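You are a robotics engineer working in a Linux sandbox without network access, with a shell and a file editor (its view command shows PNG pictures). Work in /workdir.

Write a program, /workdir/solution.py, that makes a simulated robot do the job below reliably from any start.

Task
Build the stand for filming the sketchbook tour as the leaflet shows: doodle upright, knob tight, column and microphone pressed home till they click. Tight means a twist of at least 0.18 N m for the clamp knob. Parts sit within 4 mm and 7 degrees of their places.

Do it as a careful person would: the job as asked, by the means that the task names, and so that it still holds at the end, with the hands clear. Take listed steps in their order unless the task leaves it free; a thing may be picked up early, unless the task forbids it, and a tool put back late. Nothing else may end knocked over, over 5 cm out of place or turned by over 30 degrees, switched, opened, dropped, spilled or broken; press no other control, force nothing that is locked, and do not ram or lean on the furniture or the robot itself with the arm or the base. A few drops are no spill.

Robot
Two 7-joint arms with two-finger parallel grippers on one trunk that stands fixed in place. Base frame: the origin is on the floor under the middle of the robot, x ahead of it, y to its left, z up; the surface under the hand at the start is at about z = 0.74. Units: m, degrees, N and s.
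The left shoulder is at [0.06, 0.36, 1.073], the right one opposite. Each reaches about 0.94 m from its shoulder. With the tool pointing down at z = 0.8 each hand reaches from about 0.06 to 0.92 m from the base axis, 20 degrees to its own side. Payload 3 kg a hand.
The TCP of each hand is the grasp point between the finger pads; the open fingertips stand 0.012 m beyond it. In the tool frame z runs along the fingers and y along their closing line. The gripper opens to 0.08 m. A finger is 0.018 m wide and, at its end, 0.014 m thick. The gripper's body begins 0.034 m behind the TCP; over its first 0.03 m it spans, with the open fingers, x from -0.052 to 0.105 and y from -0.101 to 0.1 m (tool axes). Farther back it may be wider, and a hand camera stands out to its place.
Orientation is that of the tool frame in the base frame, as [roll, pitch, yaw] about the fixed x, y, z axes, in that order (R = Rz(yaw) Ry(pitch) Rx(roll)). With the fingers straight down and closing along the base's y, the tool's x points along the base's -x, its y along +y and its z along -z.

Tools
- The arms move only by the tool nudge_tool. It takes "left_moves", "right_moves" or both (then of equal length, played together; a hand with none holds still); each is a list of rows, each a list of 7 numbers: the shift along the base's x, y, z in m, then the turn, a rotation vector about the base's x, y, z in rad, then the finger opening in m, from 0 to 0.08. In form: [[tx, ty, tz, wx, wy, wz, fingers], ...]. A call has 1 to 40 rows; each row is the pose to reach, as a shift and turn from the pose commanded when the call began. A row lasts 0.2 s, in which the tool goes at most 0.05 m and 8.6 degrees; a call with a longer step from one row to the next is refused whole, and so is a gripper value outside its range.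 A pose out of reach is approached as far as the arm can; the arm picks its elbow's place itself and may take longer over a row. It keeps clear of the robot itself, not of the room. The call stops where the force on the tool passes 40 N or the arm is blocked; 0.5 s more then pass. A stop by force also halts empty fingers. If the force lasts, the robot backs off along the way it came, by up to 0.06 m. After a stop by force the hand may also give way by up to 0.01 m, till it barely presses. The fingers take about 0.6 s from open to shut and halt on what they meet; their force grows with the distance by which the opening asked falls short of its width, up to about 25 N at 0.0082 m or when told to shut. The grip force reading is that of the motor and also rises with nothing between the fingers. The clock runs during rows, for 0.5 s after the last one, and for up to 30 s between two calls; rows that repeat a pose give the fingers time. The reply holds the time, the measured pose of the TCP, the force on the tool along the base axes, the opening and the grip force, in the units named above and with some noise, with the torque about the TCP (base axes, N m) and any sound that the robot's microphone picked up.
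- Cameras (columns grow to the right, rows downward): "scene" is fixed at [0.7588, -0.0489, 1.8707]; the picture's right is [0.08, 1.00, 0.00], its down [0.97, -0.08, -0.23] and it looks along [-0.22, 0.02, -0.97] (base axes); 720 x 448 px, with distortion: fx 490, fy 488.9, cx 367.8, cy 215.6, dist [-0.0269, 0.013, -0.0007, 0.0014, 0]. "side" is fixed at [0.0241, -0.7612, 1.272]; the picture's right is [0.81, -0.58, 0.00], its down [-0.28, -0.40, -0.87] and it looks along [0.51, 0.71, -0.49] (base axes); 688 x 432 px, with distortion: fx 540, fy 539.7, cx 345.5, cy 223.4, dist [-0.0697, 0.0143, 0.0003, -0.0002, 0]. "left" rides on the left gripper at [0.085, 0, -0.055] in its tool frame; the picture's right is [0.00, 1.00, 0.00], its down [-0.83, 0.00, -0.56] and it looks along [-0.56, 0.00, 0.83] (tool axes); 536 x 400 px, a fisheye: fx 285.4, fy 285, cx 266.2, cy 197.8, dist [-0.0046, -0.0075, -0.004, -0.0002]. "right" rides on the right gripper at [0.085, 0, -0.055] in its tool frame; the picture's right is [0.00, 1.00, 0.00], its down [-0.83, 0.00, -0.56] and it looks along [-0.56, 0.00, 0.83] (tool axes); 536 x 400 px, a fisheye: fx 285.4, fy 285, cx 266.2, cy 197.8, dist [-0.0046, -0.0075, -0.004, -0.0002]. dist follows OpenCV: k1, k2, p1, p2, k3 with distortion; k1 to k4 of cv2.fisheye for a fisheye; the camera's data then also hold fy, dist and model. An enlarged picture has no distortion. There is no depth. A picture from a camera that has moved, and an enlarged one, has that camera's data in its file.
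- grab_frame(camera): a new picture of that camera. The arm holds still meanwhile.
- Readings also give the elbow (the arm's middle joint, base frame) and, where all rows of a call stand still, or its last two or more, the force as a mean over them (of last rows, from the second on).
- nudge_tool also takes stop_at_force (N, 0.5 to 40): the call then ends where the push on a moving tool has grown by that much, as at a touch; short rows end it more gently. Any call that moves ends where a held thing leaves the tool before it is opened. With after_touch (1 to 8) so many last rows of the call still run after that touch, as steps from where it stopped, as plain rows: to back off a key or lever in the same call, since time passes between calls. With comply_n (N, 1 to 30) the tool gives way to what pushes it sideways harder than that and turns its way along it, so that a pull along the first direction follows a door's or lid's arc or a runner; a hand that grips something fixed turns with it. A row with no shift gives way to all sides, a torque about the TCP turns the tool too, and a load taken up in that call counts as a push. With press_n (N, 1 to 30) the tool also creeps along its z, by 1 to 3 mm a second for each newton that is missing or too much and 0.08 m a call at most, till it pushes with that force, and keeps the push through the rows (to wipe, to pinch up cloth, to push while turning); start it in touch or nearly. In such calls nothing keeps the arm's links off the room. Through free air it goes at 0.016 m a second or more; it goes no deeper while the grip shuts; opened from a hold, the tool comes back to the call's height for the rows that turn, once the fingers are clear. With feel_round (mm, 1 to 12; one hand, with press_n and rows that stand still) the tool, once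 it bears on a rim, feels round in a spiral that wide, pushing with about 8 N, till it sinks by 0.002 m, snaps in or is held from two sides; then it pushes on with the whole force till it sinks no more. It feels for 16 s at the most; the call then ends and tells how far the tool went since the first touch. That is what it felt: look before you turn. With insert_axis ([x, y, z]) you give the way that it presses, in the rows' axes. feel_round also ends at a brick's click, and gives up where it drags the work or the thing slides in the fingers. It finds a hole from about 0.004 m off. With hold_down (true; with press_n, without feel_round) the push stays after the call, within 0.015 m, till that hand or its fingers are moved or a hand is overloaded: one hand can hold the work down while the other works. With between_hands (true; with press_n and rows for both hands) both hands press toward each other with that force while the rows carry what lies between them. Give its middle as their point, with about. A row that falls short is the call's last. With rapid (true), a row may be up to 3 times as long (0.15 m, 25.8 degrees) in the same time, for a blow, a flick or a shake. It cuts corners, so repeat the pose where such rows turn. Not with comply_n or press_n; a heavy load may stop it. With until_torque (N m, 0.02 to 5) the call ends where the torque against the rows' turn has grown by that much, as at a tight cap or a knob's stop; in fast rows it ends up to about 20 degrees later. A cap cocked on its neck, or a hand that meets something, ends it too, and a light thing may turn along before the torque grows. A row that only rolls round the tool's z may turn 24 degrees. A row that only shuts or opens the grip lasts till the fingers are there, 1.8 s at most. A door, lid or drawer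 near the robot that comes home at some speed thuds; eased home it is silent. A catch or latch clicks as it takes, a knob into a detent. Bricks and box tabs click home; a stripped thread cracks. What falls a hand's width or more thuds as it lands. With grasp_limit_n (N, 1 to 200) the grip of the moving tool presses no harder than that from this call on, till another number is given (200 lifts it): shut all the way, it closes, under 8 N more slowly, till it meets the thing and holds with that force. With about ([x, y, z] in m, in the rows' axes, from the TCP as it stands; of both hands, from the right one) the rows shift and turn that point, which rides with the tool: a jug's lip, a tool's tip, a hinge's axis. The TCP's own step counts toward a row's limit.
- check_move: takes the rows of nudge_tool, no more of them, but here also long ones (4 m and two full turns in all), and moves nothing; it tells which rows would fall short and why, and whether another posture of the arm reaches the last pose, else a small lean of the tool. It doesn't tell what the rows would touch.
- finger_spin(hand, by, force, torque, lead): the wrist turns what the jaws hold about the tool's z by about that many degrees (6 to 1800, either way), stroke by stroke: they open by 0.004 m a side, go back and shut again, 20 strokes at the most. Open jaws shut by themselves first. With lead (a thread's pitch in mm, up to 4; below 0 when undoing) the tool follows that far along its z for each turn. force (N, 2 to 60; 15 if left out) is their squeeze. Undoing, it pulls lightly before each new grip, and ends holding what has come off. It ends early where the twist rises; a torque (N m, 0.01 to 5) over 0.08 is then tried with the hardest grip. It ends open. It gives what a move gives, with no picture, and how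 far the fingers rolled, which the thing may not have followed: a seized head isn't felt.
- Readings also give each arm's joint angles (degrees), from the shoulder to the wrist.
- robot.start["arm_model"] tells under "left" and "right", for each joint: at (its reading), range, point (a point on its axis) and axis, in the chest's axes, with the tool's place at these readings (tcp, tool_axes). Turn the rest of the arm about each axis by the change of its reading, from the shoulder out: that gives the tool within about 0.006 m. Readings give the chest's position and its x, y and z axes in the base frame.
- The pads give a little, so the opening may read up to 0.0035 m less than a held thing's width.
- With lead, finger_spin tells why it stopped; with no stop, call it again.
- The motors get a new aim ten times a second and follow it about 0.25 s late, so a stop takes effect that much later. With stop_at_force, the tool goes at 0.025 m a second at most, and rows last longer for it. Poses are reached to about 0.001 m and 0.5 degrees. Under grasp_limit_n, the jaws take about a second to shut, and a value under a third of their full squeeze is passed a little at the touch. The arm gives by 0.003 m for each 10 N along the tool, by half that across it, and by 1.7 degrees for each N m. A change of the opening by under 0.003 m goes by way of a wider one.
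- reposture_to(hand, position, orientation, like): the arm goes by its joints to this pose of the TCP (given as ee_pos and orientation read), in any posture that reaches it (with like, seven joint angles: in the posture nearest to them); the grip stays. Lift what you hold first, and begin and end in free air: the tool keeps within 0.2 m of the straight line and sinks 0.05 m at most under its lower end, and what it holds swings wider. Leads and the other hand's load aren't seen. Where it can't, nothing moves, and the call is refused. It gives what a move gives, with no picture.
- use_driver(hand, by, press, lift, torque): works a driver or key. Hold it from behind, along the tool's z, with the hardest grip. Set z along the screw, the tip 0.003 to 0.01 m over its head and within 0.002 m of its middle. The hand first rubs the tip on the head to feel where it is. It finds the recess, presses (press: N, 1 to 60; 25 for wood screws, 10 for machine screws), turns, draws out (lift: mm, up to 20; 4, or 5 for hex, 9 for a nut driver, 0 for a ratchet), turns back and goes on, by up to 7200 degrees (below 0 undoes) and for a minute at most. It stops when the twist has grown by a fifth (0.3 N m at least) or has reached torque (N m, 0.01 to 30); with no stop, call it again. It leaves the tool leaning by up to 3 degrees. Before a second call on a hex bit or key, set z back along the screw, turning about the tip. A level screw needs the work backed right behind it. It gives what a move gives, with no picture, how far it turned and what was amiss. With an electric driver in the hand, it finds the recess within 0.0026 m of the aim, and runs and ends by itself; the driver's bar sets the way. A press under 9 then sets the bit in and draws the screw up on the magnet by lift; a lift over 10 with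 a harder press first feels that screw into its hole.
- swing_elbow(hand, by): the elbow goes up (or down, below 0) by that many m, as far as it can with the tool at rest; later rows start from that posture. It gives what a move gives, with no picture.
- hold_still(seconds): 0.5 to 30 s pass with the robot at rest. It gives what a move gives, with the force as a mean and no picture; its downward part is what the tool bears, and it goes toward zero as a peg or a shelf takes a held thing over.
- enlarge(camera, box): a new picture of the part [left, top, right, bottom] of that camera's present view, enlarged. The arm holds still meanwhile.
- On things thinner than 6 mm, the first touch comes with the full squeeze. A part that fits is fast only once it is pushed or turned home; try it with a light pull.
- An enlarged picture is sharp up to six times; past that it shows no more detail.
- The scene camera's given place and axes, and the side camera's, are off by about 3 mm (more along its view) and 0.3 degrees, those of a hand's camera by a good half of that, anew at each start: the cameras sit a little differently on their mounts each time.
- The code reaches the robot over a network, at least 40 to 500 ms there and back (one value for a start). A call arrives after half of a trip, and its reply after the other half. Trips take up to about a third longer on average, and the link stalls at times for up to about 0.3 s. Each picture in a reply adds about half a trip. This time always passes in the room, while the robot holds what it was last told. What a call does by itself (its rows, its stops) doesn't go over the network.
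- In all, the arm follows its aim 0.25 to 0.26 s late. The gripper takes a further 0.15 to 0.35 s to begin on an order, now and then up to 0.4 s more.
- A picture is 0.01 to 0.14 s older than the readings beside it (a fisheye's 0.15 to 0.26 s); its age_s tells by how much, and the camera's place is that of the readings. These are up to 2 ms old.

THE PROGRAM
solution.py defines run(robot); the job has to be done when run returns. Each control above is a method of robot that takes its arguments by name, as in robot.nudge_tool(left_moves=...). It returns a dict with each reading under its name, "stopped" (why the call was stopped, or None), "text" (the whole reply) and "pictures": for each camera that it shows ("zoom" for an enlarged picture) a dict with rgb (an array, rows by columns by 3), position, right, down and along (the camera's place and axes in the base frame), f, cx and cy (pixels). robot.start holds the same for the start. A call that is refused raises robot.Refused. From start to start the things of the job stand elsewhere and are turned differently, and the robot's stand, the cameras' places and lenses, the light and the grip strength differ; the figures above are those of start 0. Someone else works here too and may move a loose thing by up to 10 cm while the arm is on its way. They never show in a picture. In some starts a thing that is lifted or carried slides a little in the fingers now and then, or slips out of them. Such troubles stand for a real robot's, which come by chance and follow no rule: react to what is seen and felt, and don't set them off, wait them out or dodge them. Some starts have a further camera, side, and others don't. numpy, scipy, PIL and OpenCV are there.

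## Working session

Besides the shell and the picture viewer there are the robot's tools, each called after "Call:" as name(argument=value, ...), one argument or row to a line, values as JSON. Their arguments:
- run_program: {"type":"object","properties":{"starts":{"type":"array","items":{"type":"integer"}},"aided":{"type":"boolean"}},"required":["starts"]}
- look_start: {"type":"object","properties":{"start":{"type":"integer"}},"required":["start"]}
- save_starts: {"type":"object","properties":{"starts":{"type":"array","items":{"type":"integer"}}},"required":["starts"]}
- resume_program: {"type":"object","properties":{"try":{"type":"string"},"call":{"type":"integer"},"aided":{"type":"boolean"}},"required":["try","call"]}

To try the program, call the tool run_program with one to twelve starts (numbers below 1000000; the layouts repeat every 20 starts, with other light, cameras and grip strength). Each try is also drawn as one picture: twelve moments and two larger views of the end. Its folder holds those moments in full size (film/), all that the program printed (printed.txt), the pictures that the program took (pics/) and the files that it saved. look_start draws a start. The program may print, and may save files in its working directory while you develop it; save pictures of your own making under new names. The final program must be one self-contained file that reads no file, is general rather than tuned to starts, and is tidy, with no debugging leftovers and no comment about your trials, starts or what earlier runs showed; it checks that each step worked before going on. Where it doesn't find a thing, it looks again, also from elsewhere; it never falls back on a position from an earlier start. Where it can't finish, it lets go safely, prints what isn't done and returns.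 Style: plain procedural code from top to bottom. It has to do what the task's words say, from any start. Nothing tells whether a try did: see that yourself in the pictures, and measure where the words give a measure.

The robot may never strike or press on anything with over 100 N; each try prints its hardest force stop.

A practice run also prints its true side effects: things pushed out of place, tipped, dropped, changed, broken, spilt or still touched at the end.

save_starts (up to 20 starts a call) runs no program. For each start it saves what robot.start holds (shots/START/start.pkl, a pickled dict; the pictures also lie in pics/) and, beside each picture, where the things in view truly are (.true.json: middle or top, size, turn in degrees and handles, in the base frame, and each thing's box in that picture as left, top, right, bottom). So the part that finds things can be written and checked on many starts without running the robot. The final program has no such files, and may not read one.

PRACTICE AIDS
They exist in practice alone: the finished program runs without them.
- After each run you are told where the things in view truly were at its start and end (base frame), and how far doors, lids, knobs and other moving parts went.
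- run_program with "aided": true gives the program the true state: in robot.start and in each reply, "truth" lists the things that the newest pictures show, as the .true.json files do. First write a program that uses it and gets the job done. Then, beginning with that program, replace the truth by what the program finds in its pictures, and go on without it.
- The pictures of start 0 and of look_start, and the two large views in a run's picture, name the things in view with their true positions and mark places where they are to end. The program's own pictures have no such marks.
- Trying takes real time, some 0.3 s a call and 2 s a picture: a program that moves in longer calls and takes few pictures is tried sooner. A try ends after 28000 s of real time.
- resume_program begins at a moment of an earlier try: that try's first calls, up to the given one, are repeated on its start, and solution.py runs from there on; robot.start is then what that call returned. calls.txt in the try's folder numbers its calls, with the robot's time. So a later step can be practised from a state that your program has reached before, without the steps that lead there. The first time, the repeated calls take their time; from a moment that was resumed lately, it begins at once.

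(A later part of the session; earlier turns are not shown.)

```bash
cd /workdir; cat dev/p2_see.py
```

```text
# ---------------------------------------------------------------- seeing a known shape

def make_view(picture, camera, gain=(1.0, 1.0, 1.0)):
    """An enlarged picture with its camera's pose, in colours freed of the camera's cast."""
    T = np.eye(4)
    axes = np.array([picture['right'], picture['down'], picture['along']]).T
    T[:3, :3] = Rotation.from_matrix(axes).as_matrix()
    T[:3, 3] = picture['position']
    rgb = picture['rgb'].astype(np.float32) * np.float32(gain)
    return dict(T=T, f=picture['f'], centre=np.array([picture['cx'], picture['cy']]), rgb=rgb,
                leeway=1.0 if camera == 'scene' else 2.5, blockers=[], slopes={})


def project(view, points):
    local = (np.asarray(points) - view['T'][:3, 3]) @ view['T'][:3, :3]
    return view['centre'] + view['f'] * local[..., :2] / np.maximum(local[..., 2:], 1e-3)


def sample(image, pixels):
    grid = np.ascontiguousarray(pixels.reshape(len(pixels), -1, 2), np.float32)
    out = cv2.remap(image, grid, None, cv2.INTER_LINEAR, borderMode=cv2.BORDER_REPLICATE)
    return out.reshape(pixels.shape[:-1] + image.shape[2:])


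def in_picture(view, pixels, margin=3):
    height, width = view['rgb'].shape[:2]
    return ((pixels > margin) & (pixels < np.array([width, height]) - 1 - margin)).all(-1)


def cropped(view, name, T):
    """The part of a view that lies round a thing."""
    pixels = project(view, carry(T, MODELS[name]['faces'][:, 0])[:, None] + 0.03 * AROUND).reshape(-1, 2)
    left, top = np.clip(pixels.min(0), 0, np.array(view['rgb'].shape[1::-1]) - 9).astype(int)
    right, bottom = np.maximum(pixels.max(0), (left + 9, top + 9)).astype(int)
    return dict(view, rgb=view['rgb'][top:bottom, left:right], centre=view['centre'] - (left, top), slopes={})


def hidden(model, eye, points):
    """Which points lie behind a face of the model, seen from the eye; all in the model's frame."""
    faces = model['faces'] - eye
    reach = np.einsum('ij,ij->i', faces[:, 0], model['normals'])
    faces, normals, reach = faces[reach < 0], model['normals'][reach < 0], reach[reach < 0]
    rays = points - eye
    covered = rays @ normals.T < reach - 0.05 * MM
    for k in range(4):
        covered &= rays @ np.cross(faces[:, k], faces[:, (k + 1) % 4]).T <= 1e-14
    return covered.any(1)


def unblocked(view, model, T, points):
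    """Which points (in the model's frame) the view shows."""
    eye = view['T'][:3, 3]
    world = carry(T, points)
    seen = in_picture(view, project(view, world)) & ~hidden(model, carry(inverse(T), eye), points)
    sight = unit(carry(T, model['middle']) - eye)
    cone = model['radius'] / np.linalg.norm(carry(T, model['middle']) - eye)
    for other, place in view['blockers']:
        way = carry(place, other['middle']) - eye
        in_line = np.linalg.norm(np.cross(way, sight)) < other['radius'] + 1.3 * cone * np.linalg.norm(way)
        if other is not model and in_line and seen.any():
            back = inverse(place)
            seen[seen] = ~hidden(other, carry(back, eye), carry(back, world[seen]))
    return seen


def visible_edges(view, model, T):
    """Indices of the edge points that the view shows, and whether each lies on an outline."""
    eye = carry(inverse(T), view['T'][:3, 3])
    facing = np.einsum('ijk,ik->ij', model['normals'][model['sides']], unit(eye - model['points']))
    outline = (facing.max(1) > 0) & (facing.min(1) <= 0)
    index = np.flatnonzero(outline | (model['crease'] & (facing.min(1) > 0.08)))
    index = index[unblocked(view, model, T, model['points'][index])]
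    return index, outline[index]


def edge_pixels(view, model, T, index):
    """Pixel, unit normal and share of the picture (pixels of length) of edge points."""
    pixels = project(view, carry(T, model['points'][index]))
    run = project(view, carry(T, model['points'][index] + model['tangents'][index])) - pixels
    return pixels, unit(run[:, ::-1] * [1, -1]), np.linalg.norm(run, axis=1)


def polarity(view, model, T, index, pixels, normals):
    """+1 where an outline has to grow brighter along its normal, -1 where darker, 0 where either may be."""
    faces = model['sides'][index]
    outward = model['normals'][faces].sum(1)
    outward = project(view, carry(T, model['points'][index] + MM * outward)) - pixels
    shade = np.select([model['colours'][faces[:, 0]] == colour for colour in SHADES], list(SHADES.values()))
    return -shade * np.sign(np.einsum('ij,ij->i', outward, normals))


def slopes(view, blur):
    """Gradients of the picture, on a scale on which dark and bright things show edges alike."""
    if blur not in view['slopes']:
        level = cv2.GaussianBlur(np.log(view['rgb'] + 30), (0, 0), blur)
        view['slopes'][blur] = [cv2.Sobel(level, -1, *way, scale=blur * 2.5 / 8) for way in ((1, 0), (0, 1))]
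    return view['slopes'][blur]


def nearest_edges(view, pixels, normals, reach, signs):
    """Offset (pixels) and strength of the best edge of the picture along each normal."""
    blur = 1.1 if reach < 8 else 1.8
    steps = np.arange(-np.ceil(reach) - 1, np.ceil(reach) + 2)
    line = pixels[:, None] + steps[:, None] * normals[:, None]
    gx, gy = (sample(image, line) for image in slopes(view, blur))
    nx, ny = normals[:, None, :1], normals[:, None, 1:]
    across = gx * nx + gy * ny
    profile = np.linalg.norm(across, axis=2) * (across.sum(2) * signs[:, None] >= 0)
    askew = np.linalg.norm(gx * ny - gy * nx, axis=2)
    before, here, after = profile[:, :-2], profile[:, 1:-1], profile[:, 2:]
    strength = np.maximum(here - 1.5 * askew[:, 1:-1], 0) * (here >= before) * (here > after)
    best = np.argmax(np.sqrt(strength) * np.exp(-(steps[1:-1] / reach) ** 2), axis=1)
    before, here, after, strength = (a[np.arange(len(best)), best] for a in (before, here, after, strength))
    fine = 0.5 * (after - before) / np.maximum(2 * here - before - after, 1e-6)
    return steps[best + 1] + np.clip(fine, -0.5, 0.5), strength


def edge_equations(view, model, T, reach, about):
    """Linear equations (rows, offsets in m, weights) for the small move of T that puts its edges on the picture's."""
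    index, outline = visible_edges(view, model, T)
    if len(index) < 4:
        return np.zeros((0, 6)), np.zeros(0), np.zeros(0), index
    world = carry(T, model['points'][index])
    axes, eye = view['T'][:3, :3], view['T'][:3, 3]
    pixels, normals, share = edge_pixels(view, model, T, index)
    scale = view['f'] / ((world - eye) @ axes[:, 2])
    signs = outline * polarity(view, model, T, index, pixels, normals)
    offset, strength = nearest_edges(view, pixels, normals, max(2.5, reach * np.median(scale)), signs)
    lean = np.einsum('ij,ij->i', normals, pixels - view['centre']) / view['f']
    push = np.column_stack([normals, -lean]) @ axes.T
    weight = strength ** 2 / (strength ** 2 + 0.12 ** 2) * np.minimum(share / scale / (1.5 * MM), 2)
    return np.column_stack([push, np.cross(world - about, push)]), offset / scale, weight, index


def stitch(tiles):
    """One picture from enlarged pictures of a fixed camera."""
    f = min(tile['f'] for tile in tiles)
    spans = np.array([[(np.array(corner) - [tile['cx'], tile['cy']]) * f / tile['f']
                       for corner in ([0, 0], tile['rgb'].shape[1::-1])] for tile in tiles])
    centre = -spans[:, 0].min(0)
    size = tuple(int(n) for n in spans[:, 1].max(0) + centre)
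    rgb = np.zeros((size[1], size[0], 3), np.uint8)
    for tile, span in zip(tiles, spans):
        warp = np.column_stack([np.eye(2) * f / tile['f'], span[0] + centre])
        covered = cv2.warpAffine(np.full(tile['rgb'].shape[:2], 255, np.uint8), warp, size) == 255
        rgb[covered] = cv2.warpAffine(tile['rgb'], warp, size)[covered]
    return dict(tiles[0], rgb=rgb, f=f, cx=centre[0], cy=centre[1])


def floor_plan(view, low, high, z, cell):
    """The picture as it falls on a level plane (rows along x, columns along y), and where it has data."""
    xs, ys = (np.float32(np.arange(low[k], high[k], cell)) for k in (0, 1))
    grid = np.stack(np.broadcast_arrays(xs[:, None], ys, np.float32(z)), -1)
    pixels = np.array([np.float32(project(view, row)) for row in grid])
    spread = np.median(np.linalg.norm(np.diff(pixels[::8, ::8], axis=0), axis=2)) / 8
    rgb = cv2.GaussianBlur(view['rgb'], (0, 0), 0.4 * spread) if spread > 1.5 else view['rgb']
    return sample(rgb, pixels), in_picture(view, pixels), grid


def tones(rgb):
    level = np.log(rgb + 15)
    return np.stack([level[..., 0] - level[..., 1], level[..., 2] - level[..., 1], level.mean(-1)], -1)


def likeness(tone, colour, leeway=1.0):
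    """How well tones fit a named colour, from 0 to 1."""
    low, high = np.array(COLOURS[colour], np.float32).T
    softness = np.float32([0.03, 0.03, 0.15]) + np.float32([0.1, 0.1, 0]) * np.minimum(abs(low), abs(high))
    beyond = np.maximum(np.maximum(low - tone, tone - high), 0) / (leeway * softness)
    return np.exp(-0.5 * (beyond ** 2).sum(-1))


def table_gain(view, table_z):
    """Factors for red, green and blue that give the bare table top its usual colour."""
    rgb, shown, _ = floor_plan(view, (0.42, -0.75), (1.0, 0.35), table_z, 6 * MM)
    tone = tones(rgb[shown])
    centre = np.array([0, -0.08, np.median(tone[:, 2])])
    for width in (0.12, 0.08, 0.05, 0.04, 0.04):
        weight = np.exp(-0.5 * (((tone - centre) / [width, 1.3 * width, 0.35]) ** 2).sum(1)) + 1e-12
        centre = weight @ tone / weight.sum()
    return TABLE_COLOUR / (weight @ rgb[shown] / weight.sum())


def visible_skin(view, model, T):
    """Points on the faces that the view shows (base frame), their colours and their shares of the picture."""
    eye = carry(inverse(T), view['T'][:3, 3])
    facing = np.einsum('ij,ij->i', model['normals'][model['skin_face']], unit(eye - model['skin']))
    index = np.flatnonzero(facing > 0.15)
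    index = index[::1 + len(index) // 600]
    index = index[unblocked(view, model, T, model['skin'][index])]
    return carry(T, model['skin'][index]), model['colours'][model['skin_face'][index]], facing[index]


def agreement(views, model, T, slack=0.6 * MM):
    """How well the views bear out this pose, from 0 to 1: by its colours, and by its edges in all directions."""
    edge_sum = edge_total = colour_sum = colour_total = 0.0
    for view in views:
        index, outline = visible_edges(view, model, T)
        points, colours, shares = visible_skin(view, model, T)
        if len(index) < 8 or len(points) < 4:
            continue
        pixels, normals, share = edge_pixels(view, model, T, index)
        scale = view['f'] / ((carry(T, model['middle']) - view['T'][:3, 3]) @ view['T'][:3, 2])
        tolerance = max(1.2, slack * scale)
        signs = outline * polarity(view, model, T, index, pixels, normals)
        offset, strength = nearest_edges(view, pixels, normals, 2 * tolerance, signs)
        weight = share / scale * np.where(outline, 1, 0.5)
        support = strength ** 2 / (strength ** 2 + 0.07 ** 2) * np.exp(-0.5 * (offset / tolerance) ** 2)
        found, wanted = (np.linalg.det((normals.T * w) @ normals) for w in (weight * support, weight))
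        edge_sum += weight.sum() * np.sqrt(max(found, 0) / (wanted + 1e-3 * weight.sum() ** 2))
        edge_total += weight.sum()
        tone = tones(sample(view['rgb'], project(view, points)))
        for colour in set(colours):
            mine = colours == colour
            weight = shares[mine] / np.sqrt(shares[mine].sum())
            colour_sum += weight @ likeness(tone[mine], colour, view['leeway'])
            colour_total += weight.sum()
    return edge_sum / edge_total * colour_sum / colour_total if edge_total else 0.0


def fit(views, model, start, spread, reaches=(5, 4, 3, 2, 1.5, 1, 0.7, 0.5), axes=np.eye(3)):
    """The pose near start whose edges fit the views.

    spread is how far it may be from start (three mm, three degrees) along and about the axes."""
    about = carry(start, model['middle'])
    frame = np.kron(np.eye(2), axes)
    stiffness = frame @ np.diag((MM / (np.array(spread) * ([MM] * 3 + [np.pi / 180] * 3))) ** 2) @ frame.T
    T = start
    for reach in reaches:
        middle = carry(T, model['middle'])
        matrix = stiffness.copy()
        target = stiffness @ np.concatenate([about - middle, turn_between(T, start)])
        for view in views:
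            rows, offsets, weight, _ = edge_equations(view, model, T, reach * MM, middle)
            weight = weight / (1 + (offsets / (0.4 * reach * MM)) ** 2)
            matrix += rows.T @ (rows * weight[:, None])
            target += rows.T @ (weight * offsets)
        T = nudged(T, np.linalg.solve(matrix, target), middle)
    return T


def fit_with_camera(views, model, start, spread, reaches=(12, 12, 9, 9, 6, 6, 4, 4, 4, 3, 3, 2, 2, 1.5, 1, 1, 0.7)):
    """The pose of a thing together with the error in the mount of the camera that took the views."""
    spread = np.concatenate([spread, (0.6, 0.6, 1.0, 0.06, 0.06, 0.04)]) * np.tile([MM] * 3 + [np.pi / 180] * 3, 2)
    stiffness = np.diag((MM / spread) ** 2)
    T, mount = start, np.eye(4)
    for reach in reaches:
        about = T[:3, 3]
        matrix = stiffness.copy()
        target = stiffness @ np.concatenate([start[:3, 3] - about, turn_between(T, start),
                                             -mount[:3, 3], turn_between(mount, np.eye(4))])
        for view in views:
            camera = view['T'] @ mount
            rows, offsets, weight, index = edge_equations(dict(view, T=camera), model, T, reach * MM, about)
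            weight = weight / (1 + (offsets / (0.4 * reach * MM)) ** 2)
            arms = carry(T, model['points'][index[:len(rows)]]) - camera[:3, 3]
            rows = np.column_stack([rows, -rows[:, :3] @ camera[:3, :3], np.cross(rows[:, :3], arms) @ camera[:3, :3]])
            matrix += rows.T @ (rows * weight[:, None])
            target += rows.T @ (weight * offsets)
        step = np.linalg.solve(matrix, target)
        T, mount = nudged(T, step[:6], about), mount @ pose(step[6:9], np.degrees(step[9:]))
    return T, mount


def resting(name, turn, place=(0, 0, 0)):
    """Pose of a thing that is turned so and lies on a level surface with its middle over a place."""
    T = pose(turn=turn)
    model = MODELS[name]
    middle = carry(T, model['middle'])
    return shifted(T, np.array(place) - [middle[0], middle[1], carry(T, model['faces'])[..., 2].min()])


def search(view, name, model, lies, low, high, z, keep):
    """The likeliest poses of a thing in a part of the table, found by trying every place and turn.

    lies are the ways in which it may lie, as (turn, yaws)."""
    cell = max(2 * MM, model['radius'] / 40)
    eye = view['T'][:3, 3]
    height = max(carry(resting(name, turn), model['middle'])[2] for turn, _ in lies)
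    level = z + min(height, 20 * MM)
    rim = int((1.2 * model['radius'] + 30 * MM) / cell)
    rgb, shown, grid = floor_plan(view, np.array(low) - rim * cell, np.array(high) + rim * cell, level, cell / 2)
    gx, gy = slopes(dict(rgb=rgb, slopes={}), 1.0)[::-1]
    layers = {}
    for k in range(8):
        c, s = np.float32([np.cos(k * np.pi / 8), np.sin(k * np.pi / 8)])
        strength = np.maximum(np.linalg.norm(c * gx + s * gy, axis=2) - np.linalg.norm(s * gx - c * gy, axis=2), 0)
        response = cv2.dilate(np.float32(shown * strength ** 2 / (strength ** 2 + 0.1 ** 2)), np.ones((3, 3)))
        layers[k] = np.ascontiguousarray(cv2.GaussianBlur(response, (0, 0), 1.2)[::2, ::2])
    tone = tones(rgb[::2, ::2])
    for colour in set(model['colours']):
        layers[colour] = np.float32(likeness(tone, colour, view['leeway']) * shown[::2, ::2])
    grid = grid[::2, ::2]
    main = max(set(model['colours']), key=lambda colour: (model['colours'][model['skin_face']] == colour).sum())
    whole = dict(view, f=1.0, centre=np.array([50.0, 50.0]), rgb=np.empty((100, 100, 0)), blockers=[])
    side = max(8, int((eye[2] - z) * min(0.25 / cell, 1.2 / height)))
    found = []
    for top in range(rim, grid.shape[0] - rim, side):
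        for left in range(rim, grid.shape[1] - rim, side):
            rows, columns = min(side, grid.shape[0] - rim - top), min(side, grid.shape[1] - rim - left)
            if layers[main][top - rim // 2:top + rows + rim // 2, left - rim // 2:left + columns + rim // 2].sum() < 8:
                continue
            anchor = grid[top + rows // 2, left + columns // 2]

            def average(points, keys, weights):
                flat = eye + (points - eye) * ((level - eye[2]) / (points[:, 2:] - eye[2]))
                steps = np.clip(np.rint((flat - anchor)[:, :2] / cell), -rim, rim).astype(int) + [top, left]
                total = np.zeros((rows, columns), np.float32)
                for (i, j), key, weight in zip(steps, keys, np.float32(weights / weights.sum())):
                    total += weight * layers[key][i:i + rows, j:j + columns]
                return total

            for turn, yaws in lies:
                lying = resting(name, turn)
                for yaw in yaws:
                    T = pose((anchor[0], anchor[1], z), (0, 0, yaw)) @ lying
                    index, outline = visible_edges(whole, model, T)
                    points, colours, shares = visible_skin(whole, model, T)
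                    if len(index) < 8 or len(points) < 4:
                        continue
                    run = model['tangents'][index] @ T[:3, :3].T
                    edge = carry(T, model['points'][index])
                    run -= (edge - eye) * run[:, 2:] / (edge[:, 2:] - eye[2])
                    angles = np.arctan2(run[:, 0], -run[:, 1])
                    bins = np.rint(angles / (np.pi / 8)).astype(int) % 8
                    lengths = np.linalg.norm(run, axis=1) * np.where(outline, 1, 0.5)
                    lengthwise = np.cos(2 * angles - np.angle(lengths @ np.exp(2j * angles))) > 0
                    shares = shares / np.sqrt([shares[colours == colour].sum() for colour in colours])
                    score = average(points, colours, shares)
                    for some in (lengthwise, ~lengthwise):
                        score *= np.sqrt(average(edge[some], bins[some], lengths[some]))
                    for _ in range(2):
                        i, j = np.unravel_index(np.argmax(score), score.shape)
                        found.append((score[i, j], shifted(T, grid[top + i, left + j] - anchor)))
                        score[max(0, i - 8):i + 9, max(0, j - 8):j + 9] = 0
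    chosen = []
    for score, T in sorted(found, key=lambda entry: -entry[0]):
        if len(chosen) < keep and score > 0.02 and not any(alike(name, T, other, 10 * MM, 25) for other in chosen):
            chosen.append(T)
    return chosen


def twins(name, T):
    """The poses in which a thing looks as it does in T."""
    turns = [pose(turn=(0, 0, yaw)) for yaw in range(0, 360, PERIOD[name] or 15)]
    if name in ('battery', 'long spacer', 'short spacer'):
        over = pose(2 * MODELS[name]['middle'] * UP, (180, 0, 0))
        turns += [over @ turn for turn in turns]
    return [T @ turn for turn in turns]


def nearest_twin(name, T, like):
    return min(twins(name, T), key=lambda twin: -np.trace(twin[:3, :3].T @ like[:3, :3]))


def misfit(name, T, like):
    """Distance (m) and angle (degrees) between two poses of a thing, leaving out turns that change nothing."""
    T, middle = nearest_twin(name, T, like), MODELS[name]['middle']
    angle = degrees_between(T, like) if PERIOD[name] > 40 else np.degrees(np.arccos(min(1, T[:3, 2] @ like[:3, 2])))
    return np.linalg.norm(carry(T, middle) - carry(like, middle)), angle


def alike(name, T, like, shift, angle):
    apart, turned_by = misfit(name, T, like)
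    return apart < shift and turned_by < angle


def ways_to_lie(name, fallen=False):
    """How a thing lies when it is laid out, or else may lie after a fall, as (turn, yaws)."""
    step = np.clip(0.25 / MODELS[name]['radius'], 3, 10)
    if name not in TUMBLES:
        return [((0, 0, 0), np.arange(-24, 25, step))]
    upright = [] if name == 'column' else [((0, 0, 0), np.arange(0, PERIOD[name] or 1, step))]
    return upright + [(turn, np.arange(0, 360, step)) for turn in TUMBLES[name] if fallen or not upright]


def sightings(view, name, lies, low, high, z, keep):
    """Fitted (score, pose) of a thing in one view, the best first."""
    model = MODELS[name]
    found = []
    for T in [T for sketch in SKETCHES[name] for T in search(view, name, sketch, lies, low, high, z, keep)]:
        wide = max(1, model['radius'] / 0.1)
        spread = (20, 20, 1.5, 1, 1, 20) if name in TUMBLES else (20, 20, 0.02, 0.005, 0.005, 20)
        close = [cropped(view, name, T)]
        T = fit(close, model, T, spread, np.array([4, 3, 3, 2, 2]) * wide)
        found.append((agreement(close, model, T, wide * MM), T))
    return sorted(found, key=lambda entry: -entry[0])
```

```bash
cd /workdir; cat dev/p3_robot.py
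```

```text
# ---------------------------------------------------------------- the arms

HANDS = {'left': 1, 'right': -1}
DOWN = np.diag([-1.0, 1.0, -1.0, 1.0])
WIDE = 0.08
HOVER = 0.075
LIFT = 0.03
# Middles of balls that make up the forearm, from the wrist: back toward the elbow, and to the side on which it bulges.
FOREARM = np.array([(0, 0), (70, 0), (140, 0), (210, 0), (280, 0), (0, 40), (0, 80), (60, 75), (120, 65), (180, 40)]) * MM


class Setback(Exception):
    """A step did not work out and has to be taken up again."""


def call(job, control, **arguments):
    try:
        reply = getattr(job.robot, control)(**arguments)
    except job.robot.Refused as refusal:
        raise Setback('the robot refused a call: %s' % refusal)
    job.readings.update(reply)
    job.sounds += ' %s' % reply.get('heard', '')
    return reply


def tool(job, hand):
    T = np.eye(4)
    T[:3, :3] = Rotation.from_euler('xyz', job.readings[hand + '_orientation'], degrees=True).as_matrix()
    T[:3, 3] = job.readings[hand + '_ee_pos']
    return T


def tool_pose(place, yaw, lean=(0, 0)):
    """The tool pointing down, turned by a yaw and then leant by a level rotation vector (degrees)."""
    return pose(place, (lean[0], lean[1], 0)) @ pose(turn=(0, 0, yaw)) @ DOWN


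def lean_of(T):
    return np.degrees(np.arccos(np.clip(-T[2, 2], -1, 1)))


def heading(hand, T):
    return np.degrees(np.arctan2(T[1, 3] - 0.36 * HANDS[hand], T[0, 3] - 0.06))


def unfold(hand, T):
    """Place, yaw and lean of a tool pose as six numbers, the yaw counted within the wrist's range."""
    lean = unit(np.cross(T[:3, 2], UP)) * lean_of(T)
    upright = pose(turn=-lean) @ T @ DOWN
    middle = heading(hand, T) - 45 * HANDS[hand]
    yaw = middle + (np.degrees(np.arctan2(upright[1, 0], upright[0, 0])) - middle + 180) % 360 - 180
    return np.array([*T[:3, 3], yaw, *lean[:2]])


def backed(T, by):
    return shifted(T, -by * T[:3, 2])


def joint_frames(arm, angles):
    """Points and axes of the joints and the pose of the tool at these joint angles (rad), in the base frame."""
    T, points, axes = arm['chest'], [], []
    for point, axis, turn in zip(arm['point'], arm['axis'], angles - arm['at']):
        points.append(T[:3, :3] @ point + T[:3, 3])
        axes.append(T[:3, :3] @ axis)
        hinge = np.eye(4)
        hinge[:3, :3] = cv2.Rodrigues(axis * turn)[0]
        hinge[:3, 3] = point - hinge[:3, :3] @ point
        T = T @ hinge
    return np.array(points), np.array(axes), T @ arm['tool']


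def joint_angles(job, hand):
    return np.radians(job.readings[hand + '_joint angles'])


def joint_step(arm, angles, T, limits, pull=0.0):
    """The joint angles after the least step toward a tool pose, and how far off the tool was before."""
    points, axes, now = joint_frames(arm, angles)
    error = np.concatenate([T[:3, 3] - now[:3, 3], 0.3 * turn_between(now, T)])
    slope, free = np.vstack([np.cross(axes, now[:3, 3] - points).T, 0.3 * axes.T]), np.ones(7, bool)
    for _ in range(2):
        slope, pull = slope * free, pull * free
        step = pull + slope.T @ np.linalg.solve(slope @ slope.T + 1e-4 * np.eye(6), error - slope @ pull)
        free = np.where(step < 0, angles > limits[0], angles < limits[1])
        if free.all():
            break
    return np.clip(angles + step / max(1, abs(step).max() / 0.5), *limits), np.linalg.norm(error)


def posture(job, hand, T):
    """Joint angles (rad) with the elbow up that come nearest to a tool pose, and whether they reach it."""
    arm = job.arms[hand]
    easy = np.radians([-HANDS[hand] * heading(hand, T), 20, 0, 100, 0, 60,
                       HANDS[hand] * (unfold(hand, T)[3] - heading(hand, T))])
    angles = easy
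    for count in range(20):
        pull = (easy - angles) * [0.1, 0, 0.2, 0, 0.1, 0, 0] * (count < 6)
        angles, off = joint_step(arm, angles, T, arm['easy'], pull)
        if count > 6 and off < 0.5 * MM:
            return angles, True
    return angles, False


def read_arm(start, hand):
    model = start['arm_model'][hand]
    chest, end = pose(start['chest position']), pose(model['tcp'])
    chest[:3, :3], end[:3, :3] = np.transpose(start['chest axes']), np.transpose(model['tool_axes'])
    easy = np.transpose(model['range']) + [[8], [-8]]
    easy[0, 3] = 34
    return dict(chest=chest, tool=end, point=np.array(model['point']), axis=unit(np.array(model['axis'])),
                at=np.radians(model['at']), range=np.radians(model['range']).T, easy=np.radians(easy))


def between(hand, start, end, step, turn):
    """Tool poses from start to end, at most a step (m) and a turn (degrees) apart."""
    a, b = unfold(hand, start), unfold(hand, end)
    count = max(distance(start, end) / step, (abs(b[3] - a[3]) + 0.7 * np.linalg.norm(b[4:] - a[4:])) / turn,
                np.linalg.norm(b[4:] - a[4:]) / turn)
    return [tool_pose(c[:3], c[3], c[4:]) for c in np.linspace(a, b, int(count) + 2)[1:]]


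def along(hand, stops, step, turn):
    return [T for a, b in zip(stops, stops[1:]) for T in between(hand, a, b, step, turn)]


def rows_through(job, hand, poses):
    now, last, rows = tool(job, hand), np.zeros(3), []
    for T in poses:
        turn = turn_between(now, T)
        last = turn - 2 * np.pi * unit(turn) if np.linalg.norm(turn - last) > np.pi else turn
        rows.append([*map(float, T[:3, 3] - now[:3, 3]), *map(float, last), float(job.opening[hand])])
    return rows


def check_held(job):
    """Notes it if the held part has left the fingers."""
    held = job.held
    if held and job.readings[held.hand + '_opening'] < held.width - 7 * MM:
        job.held = None
        job.last_seen[held.name] = carry(tool(job, held.hand) @ held.grip, MODELS[held.name]['middle'])
        raise Setback('the %s slipped out of the fingers' % held.name)


def play(job, hand, poses, **options):
    """Takes the tool through poses, one for each row. Tells why it was stopped, if it was."""
    while poses:
        now = tool(job, hand)
        count = next((k for k, T in enumerate(poses) if k == 40 or degrees_between(now, T) > 165), len(poses))
        reply = call(job, 'nudge_tool', **{hand + '_moves': rows_through(job, hand, poses[:count])}, **options)
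        check_held(job)
        if reply['stopped']:
            return reply['stopped']
        poses = poses[count:]
    return None


def arrived(job, hand, end, shift, angle):
    return distance(tool(job, hand), end) < shift and degrees_between(tool(job, hand), end) < angle


def move(job, hand, *ends):
    """Moves through free air by way of some poses."""
    for way in (ends, ends[-1:]):
        poses = along(hand, [tool(job, hand), *way], 0.03 if job.held else 0.04, 7)
        stopped = play(job, hand, poses + poses[-1:] * 2)
        if stopped:
            raise Setback('the %s arm was stopped: %s' % (hand, stopped))
        if arrived(job, hand, ends[-1], 6 * MM, 2):
            return
    raise Setback('the %s arm fell short' % hand)


def feel(job, hand, end, force=6, step=4 * MM):
    """Moves finely until the tool is at a pose or touches something. Tells whether it touched."""
    poses = between(hand, tool(job, hand), end, step, 2)
    return play(job, hand, poses + poses[-1:], stop_at_force=force, comply_n=30) is not None


def settle(job, hand, end):
    """Goes to a pose close by as exactly as the arm can."""
    for _ in range(3):
        if feel(job, hand, end):
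            raise Setback('the %s hand met something' % hand)
        if arrived(job, hand, end, 0.6 * MM, 0.5):
            break


def set_fingers(job, hand, opening):
    job.opening[hand] = opening
    call(job, 'nudge_tool', **{hand + '_moves': rows_through(job, hand, [tool(job, hand)] * 3)})


# ---------------------------------------------------------------- keeping clear

def gripper_boxes(opening):
    """Middles and half sizes of boxes round the gripper, in the tool frame; those behind the fingers with room to spare."""
    half = opening / MM / 2
    spans = [(-25, 25, -105, 105, -50, -31), (-33, 33, -105, 105, -112, -50), (-55, -25, -19, 19, -85, -39),
             (72, 113, -19, 19, -86, -44), (52, 75, -10, 10, -92, -62), (30, 52, -10, 10, -102, -72),
             (-48, 48, -48, 48, -175, -105), (-92, -45, -36, 36, -160, -108)]
    for x, inner, outer, low, high in [(8.8, 0, 14.5, -5, 12.3), (10, 4, 20, -14, -5), (10.5, 7, 26, -34, -14)]:
        spans += [(-x, x, half + inner, half + outer, low, high), (-x, x, -half - outer, -half - inner, low, high)]
    spans = np.array(spans).reshape(-1, 3, 2) * MM
    return spans.mean(2), (spans[..., 1] - spans[..., 0]) / 2


def box_gap(T, middles, halves, points, floor=-np.inf, far=25 * MM):
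    """The least gap between boxes that ride on a pose and some points or a floor, up to a far one."""
    centres, extents = carry(T, middles), halves @ abs(T[:3, :3]).T
    low, high = (centres - extents).min(0), (centres + extents).max(0)
    gap = min(far, low[2] - floor)
    near = points[points[:, 2] > low[2] - far]
    near = carry(inverse(T), near[((near > low - far) & (near < high + far)).all(1)]).T
    if near.size:
        x, y, z = (abs(near[k] - middles[:, k, None]) - halves[:, k, None] for k in range(3))
        gap = min(gap, np.maximum(np.maximum(x, y), z).min())
    return gap


def hand_gap(job, T, opening, points):
    return box_gap(T, *gripper_boxes(opening), points, job.table)


def part_gap(job, name, T, points):
    return box_gap(T, MODELS[name]['middle'][None], MODELS[name]['half'][None], points, job.table)


def arm_gap(job, hand, angles, points):
    """The least gap between wrist or forearm and some points or the table."""
    joints, axes, T = joint_frames(job.arms[hand], angles)
    forearm = joints[5] + HANDS[hand] * FOREARM @ [axes[4], -axes[5]]
    balls = np.concatenate([forearm, np.linspace(backed(T, 0.207)[:3, 3], joints[5], 2, endpoint=False)])
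    near = points[points[:, 2] > balls[:, 2].min() - 0.09]
    return np.linalg.norm(near[:, None] - balls, axis=2).min(initial=balls[:, 2].min() - job.table) - 0.055


def arm_fits(job, hand, T, *clouds):
    """Whether the arm reaches a tool pose with ease and is clear of some clouds of points there."""
    angles, reached = posture(job, hand, T)
    return reached and all(arm_gap(job, hand, angles, points) > 22 * MM for points in clouds)


def arm_follows(job, hand, stops, points, with_ease):
    """Whether the arm stays clear of some points as the tool goes by way of some poses.

    With ease, it also must not run into the ends of its joints or turn its wrist over."""
    arm, angles = job.arms[hand], joint_angles(job, hand)
    room = min(15 * MM if with_ease else 7 * MM, arm_gap(job, hand, angles, points) - 2 * MM)
    for T in along(hand, [tool(job, hand), *stops], 0.04, 8):
        for _ in range(3):
            angles, off = joint_step(arm, angles, T, arm['range'])
        if arm_gap(job, hand, angles, points) < room or with_ease and off > 2 * MM:
            return False
    return not with_ease or abs(angles - posture(job, hand, stops[-1])[0])[4] < np.pi / 2


def obstacles(job, without=()):
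    clouds = [carry(T, MODELS[name]['shell']) for name, T in job.where.items() if name not in without]
    return np.concatenate(clouds + [job.clutter])


def way_gap(job, T, opening, points):
    gap = hand_gap(job, T, opening, points)
    return min(gap, part_gap(job, job.held.name, T @ job.held.grip, points)) if job.held else gap


def ways_out(T):
    """Poses close by, through which a tool pose can be left or come to."""
    steps = [(far * np.cos(angle), far * np.sin(angle), 0) for far in (0.04, 0.09) for angle in np.radians(range(0, 360, 45))]
    return [T, backed(T, 0.07)] + [shifted(backed(T, by), step) for by in (0, 0.04) for step in steps]


def low_routes(start, end):
    """Ways that stay low for their first part."""
    across, over = (end - start)[:3, 3] * [1, 1, 0], shifted(end, 0.03 * UP)
    for share, rise in product((0.5, 0.35), (0.015, 0.05, 0.085)):
        low = shifted(start, rise * UP)
        yield [low, shifted(low, share * across), shifted(over, 0.8 * (share - 1) * across), over, end]


def routes(job, hand, end, clear):
    """Ways to a tool pose, from straight to high, drawn in and upright. A part is not raised high near the table's edge."""
    start = tool(job, hand)
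    if job.held and end[2, 3] > start[2, 3] + 0.1 and (job.table_top @ (*start[:2, 3], 1)).max() > -0.13:
        yield from low_routes(start, end)
    yield [end]
    for open_above in (False, True):
        firsts, lasts = ([*islice((T for T in ways_out(stop) if not open_above or clear([stop, T, shifted(T, 0.16 * UP)])), 2)]
                         for stop in (start, end))
        for last, first in product(lasts, firsts):
            inward = [(0.45, 0.3 * HANDS[hand]) - T[:2, 3] for T in (first, last)]
            for pull, rise in sorted(product((0, 0.07, 0.15, 0.3), (0, 0.04, 0.08, 0.13, 0.2)), key=sum):
                height = max(first[2, 3], last[2, 3]) + rise
                high = [shifted(T, (*unit(way) * min(pull, np.linalg.norm(way)), height - T[2, 3]))
                        for T, way in zip((first, last), inward)]
                upright = [tool_pose(T[:3, 3], unfold(hand, T)[3]) for T in high]
                for over in [high] + [upright] * int(rise > 0.1 and max(map(lean_of, high)) > 20):
                    stops = [start, first, *over, last, end]
                    yield [b for a, b in zip(stops, stops[1:]) if not np.allclose(a, b)]


def travel(job, hand, end, then=()):
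    """Takes the hand, with what it holds, to a pose by a way that is clear and in reach.

    The arm also has to be clear at the poses to which it is then to go."""
    for other in HANDS:
        if other != hand:
            park(job, other)
    job.parked.discard(hand)
    go_round(job, hand, end, then)


def clear_routes(job, hand, end, then=()):
    """The routes to a pose that keep off all things: the roomy ones first, then the tight ones."""
    start, points = tool(job, hand), obstacles(job)
    opening = max(job.opening[hand], job.readings[hand + '_opening'])
    gaps = [(way_gap(job, T, opening, points) - MM, T) for T in (start, end)]
    for room, growth, with_ease in [(20 * MM, 0.25, True), (20 * MM, 0.25, False), (7 * MM, 0.05, False), (2 * MM, 0, False)]:
        def clear(stops):
            return all(way_gap(job, T, opening, points) >= min(room, *(gap + growth * distance(T, stop) for gap, stop in gaps))
                       for T in along(hand, stops, 0.015, 8))

        for route in routes(job, hand, end, clear):
            if clear([start] + route) and arm_follows(job, hand, [*route, *then], points, with_ease):
                yield route


def go_round(job, hand, end, then=()):
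    """Goes to a pose by a clear route. An arm that has wound itself up too far for that is unwound, high up."""
    for attempt in range(2):
        if attempt:
            unwind(job, hand)
        route = next((route for route in islice(clear_routes(job, hand, end, then), 12) if in_reach(job, hand, route)), None)
        if route:
            move(job, hand, *route)
            if arm_follows(job, hand, then, obstacles(job), False):
                return
    raise Setback('there is no clear way for the %s arm' % hand)


def in_reach(job, hand, route):
    poses = along(hand, [tool(job, hand)] + route, 0.02, 10)
    poses = poses[::-1 - len(poses) // 20][::-1]
    reply = call(job, 'check_move', **{hand + '_moves': rows_through(job, hand, poses)})
    return 'fall short' not in reply['text']


def reset_posture(job, hand, end):
    """Goes to a pose by the joints, with the elbow up."""
    orientation = Rotation.from_matrix(end[:3, :3]).as_euler('xyz', degrees=True)
    call(job, 'reposture_to', hand=hand, position=end[:3, 3].tolist(), orientation=orientation.tolist(),
         like=np.degrees(posture(job, hand, end)[0]).tolist())
    check_held(job)


def stiff_wrist_route(job, hand, place):
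    """Tool poses on the way to a place that need no turn of the wrist's joints."""
    arm, angles, route = job.arms[hand], joint_angles(job, hand), []
    correction = tool(job, hand) @ inverse(joint_frames(arm, angles)[2])
    for _ in range(12):
        points, axes, T = joint_frames(arm, angles)
        slope = np.cross(axes, T[:3, 3] - points)[:4].T
        angles[:4] += np.linalg.pinv(slope, 0.05) @ (place - tool(job, hand)[:3, 3]) / 12
        route.append(correction @ joint_frames(arm, angles)[2])
    return route


def unwind(job, hand):
    """Takes the hand high over the table, if need be with a stiff wrist, and gives the arm its plain posture there."""
    high, start, points = tool_pose((0.45, 0.25 * HANDS[hand], 1.12), -45 * HANDS[hand]), tool(job, hand), obstacles(job)
    route = next((route for route in islice(clear_routes(job, hand, high), 6) if in_reach(job, hand, route)), [])
    room = min(10 * MM, way_gap(job, start, job.opening[hand], points) - MM)
    for aside in [(0, 0), (-0.1, 0), (0, 0.1 * HANDS[hand]), (0, -0.1 * HANDS[hand])]:
        stiff = stiff_wrist_route(job, hand, (*(start[:2, 3] + aside), 1.12))
        if not route and all(way_gap(job, T, job.opening[hand], points) > room for T in stiff):
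            route = stiff
    play(job, hand, along(hand, [start] + route, 0.02, 7), stop_at_force=10)
    if tool(job, hand)[2, 3] > 1.05:
        reset_posture(job, hand, high)


def park(job, hand):
    """Takes a hand out of the way of the other one and of the scene camera, and leaves the arm in its plain posture."""
    if hand not in job.parked:
        end = tool_pose((0.27, 0.62 * HANDS[hand], 1.1), 30 * HANDS[hand])
        go_round(job, hand, end)
        job.parked.add(hand)
        off = np.degrees(joint_angles(job, hand) - posture(job, hand, end)[0])
        if abs(off).max() > 45 or off[2] > 12:
            reset_posture(job, hand, end)
```

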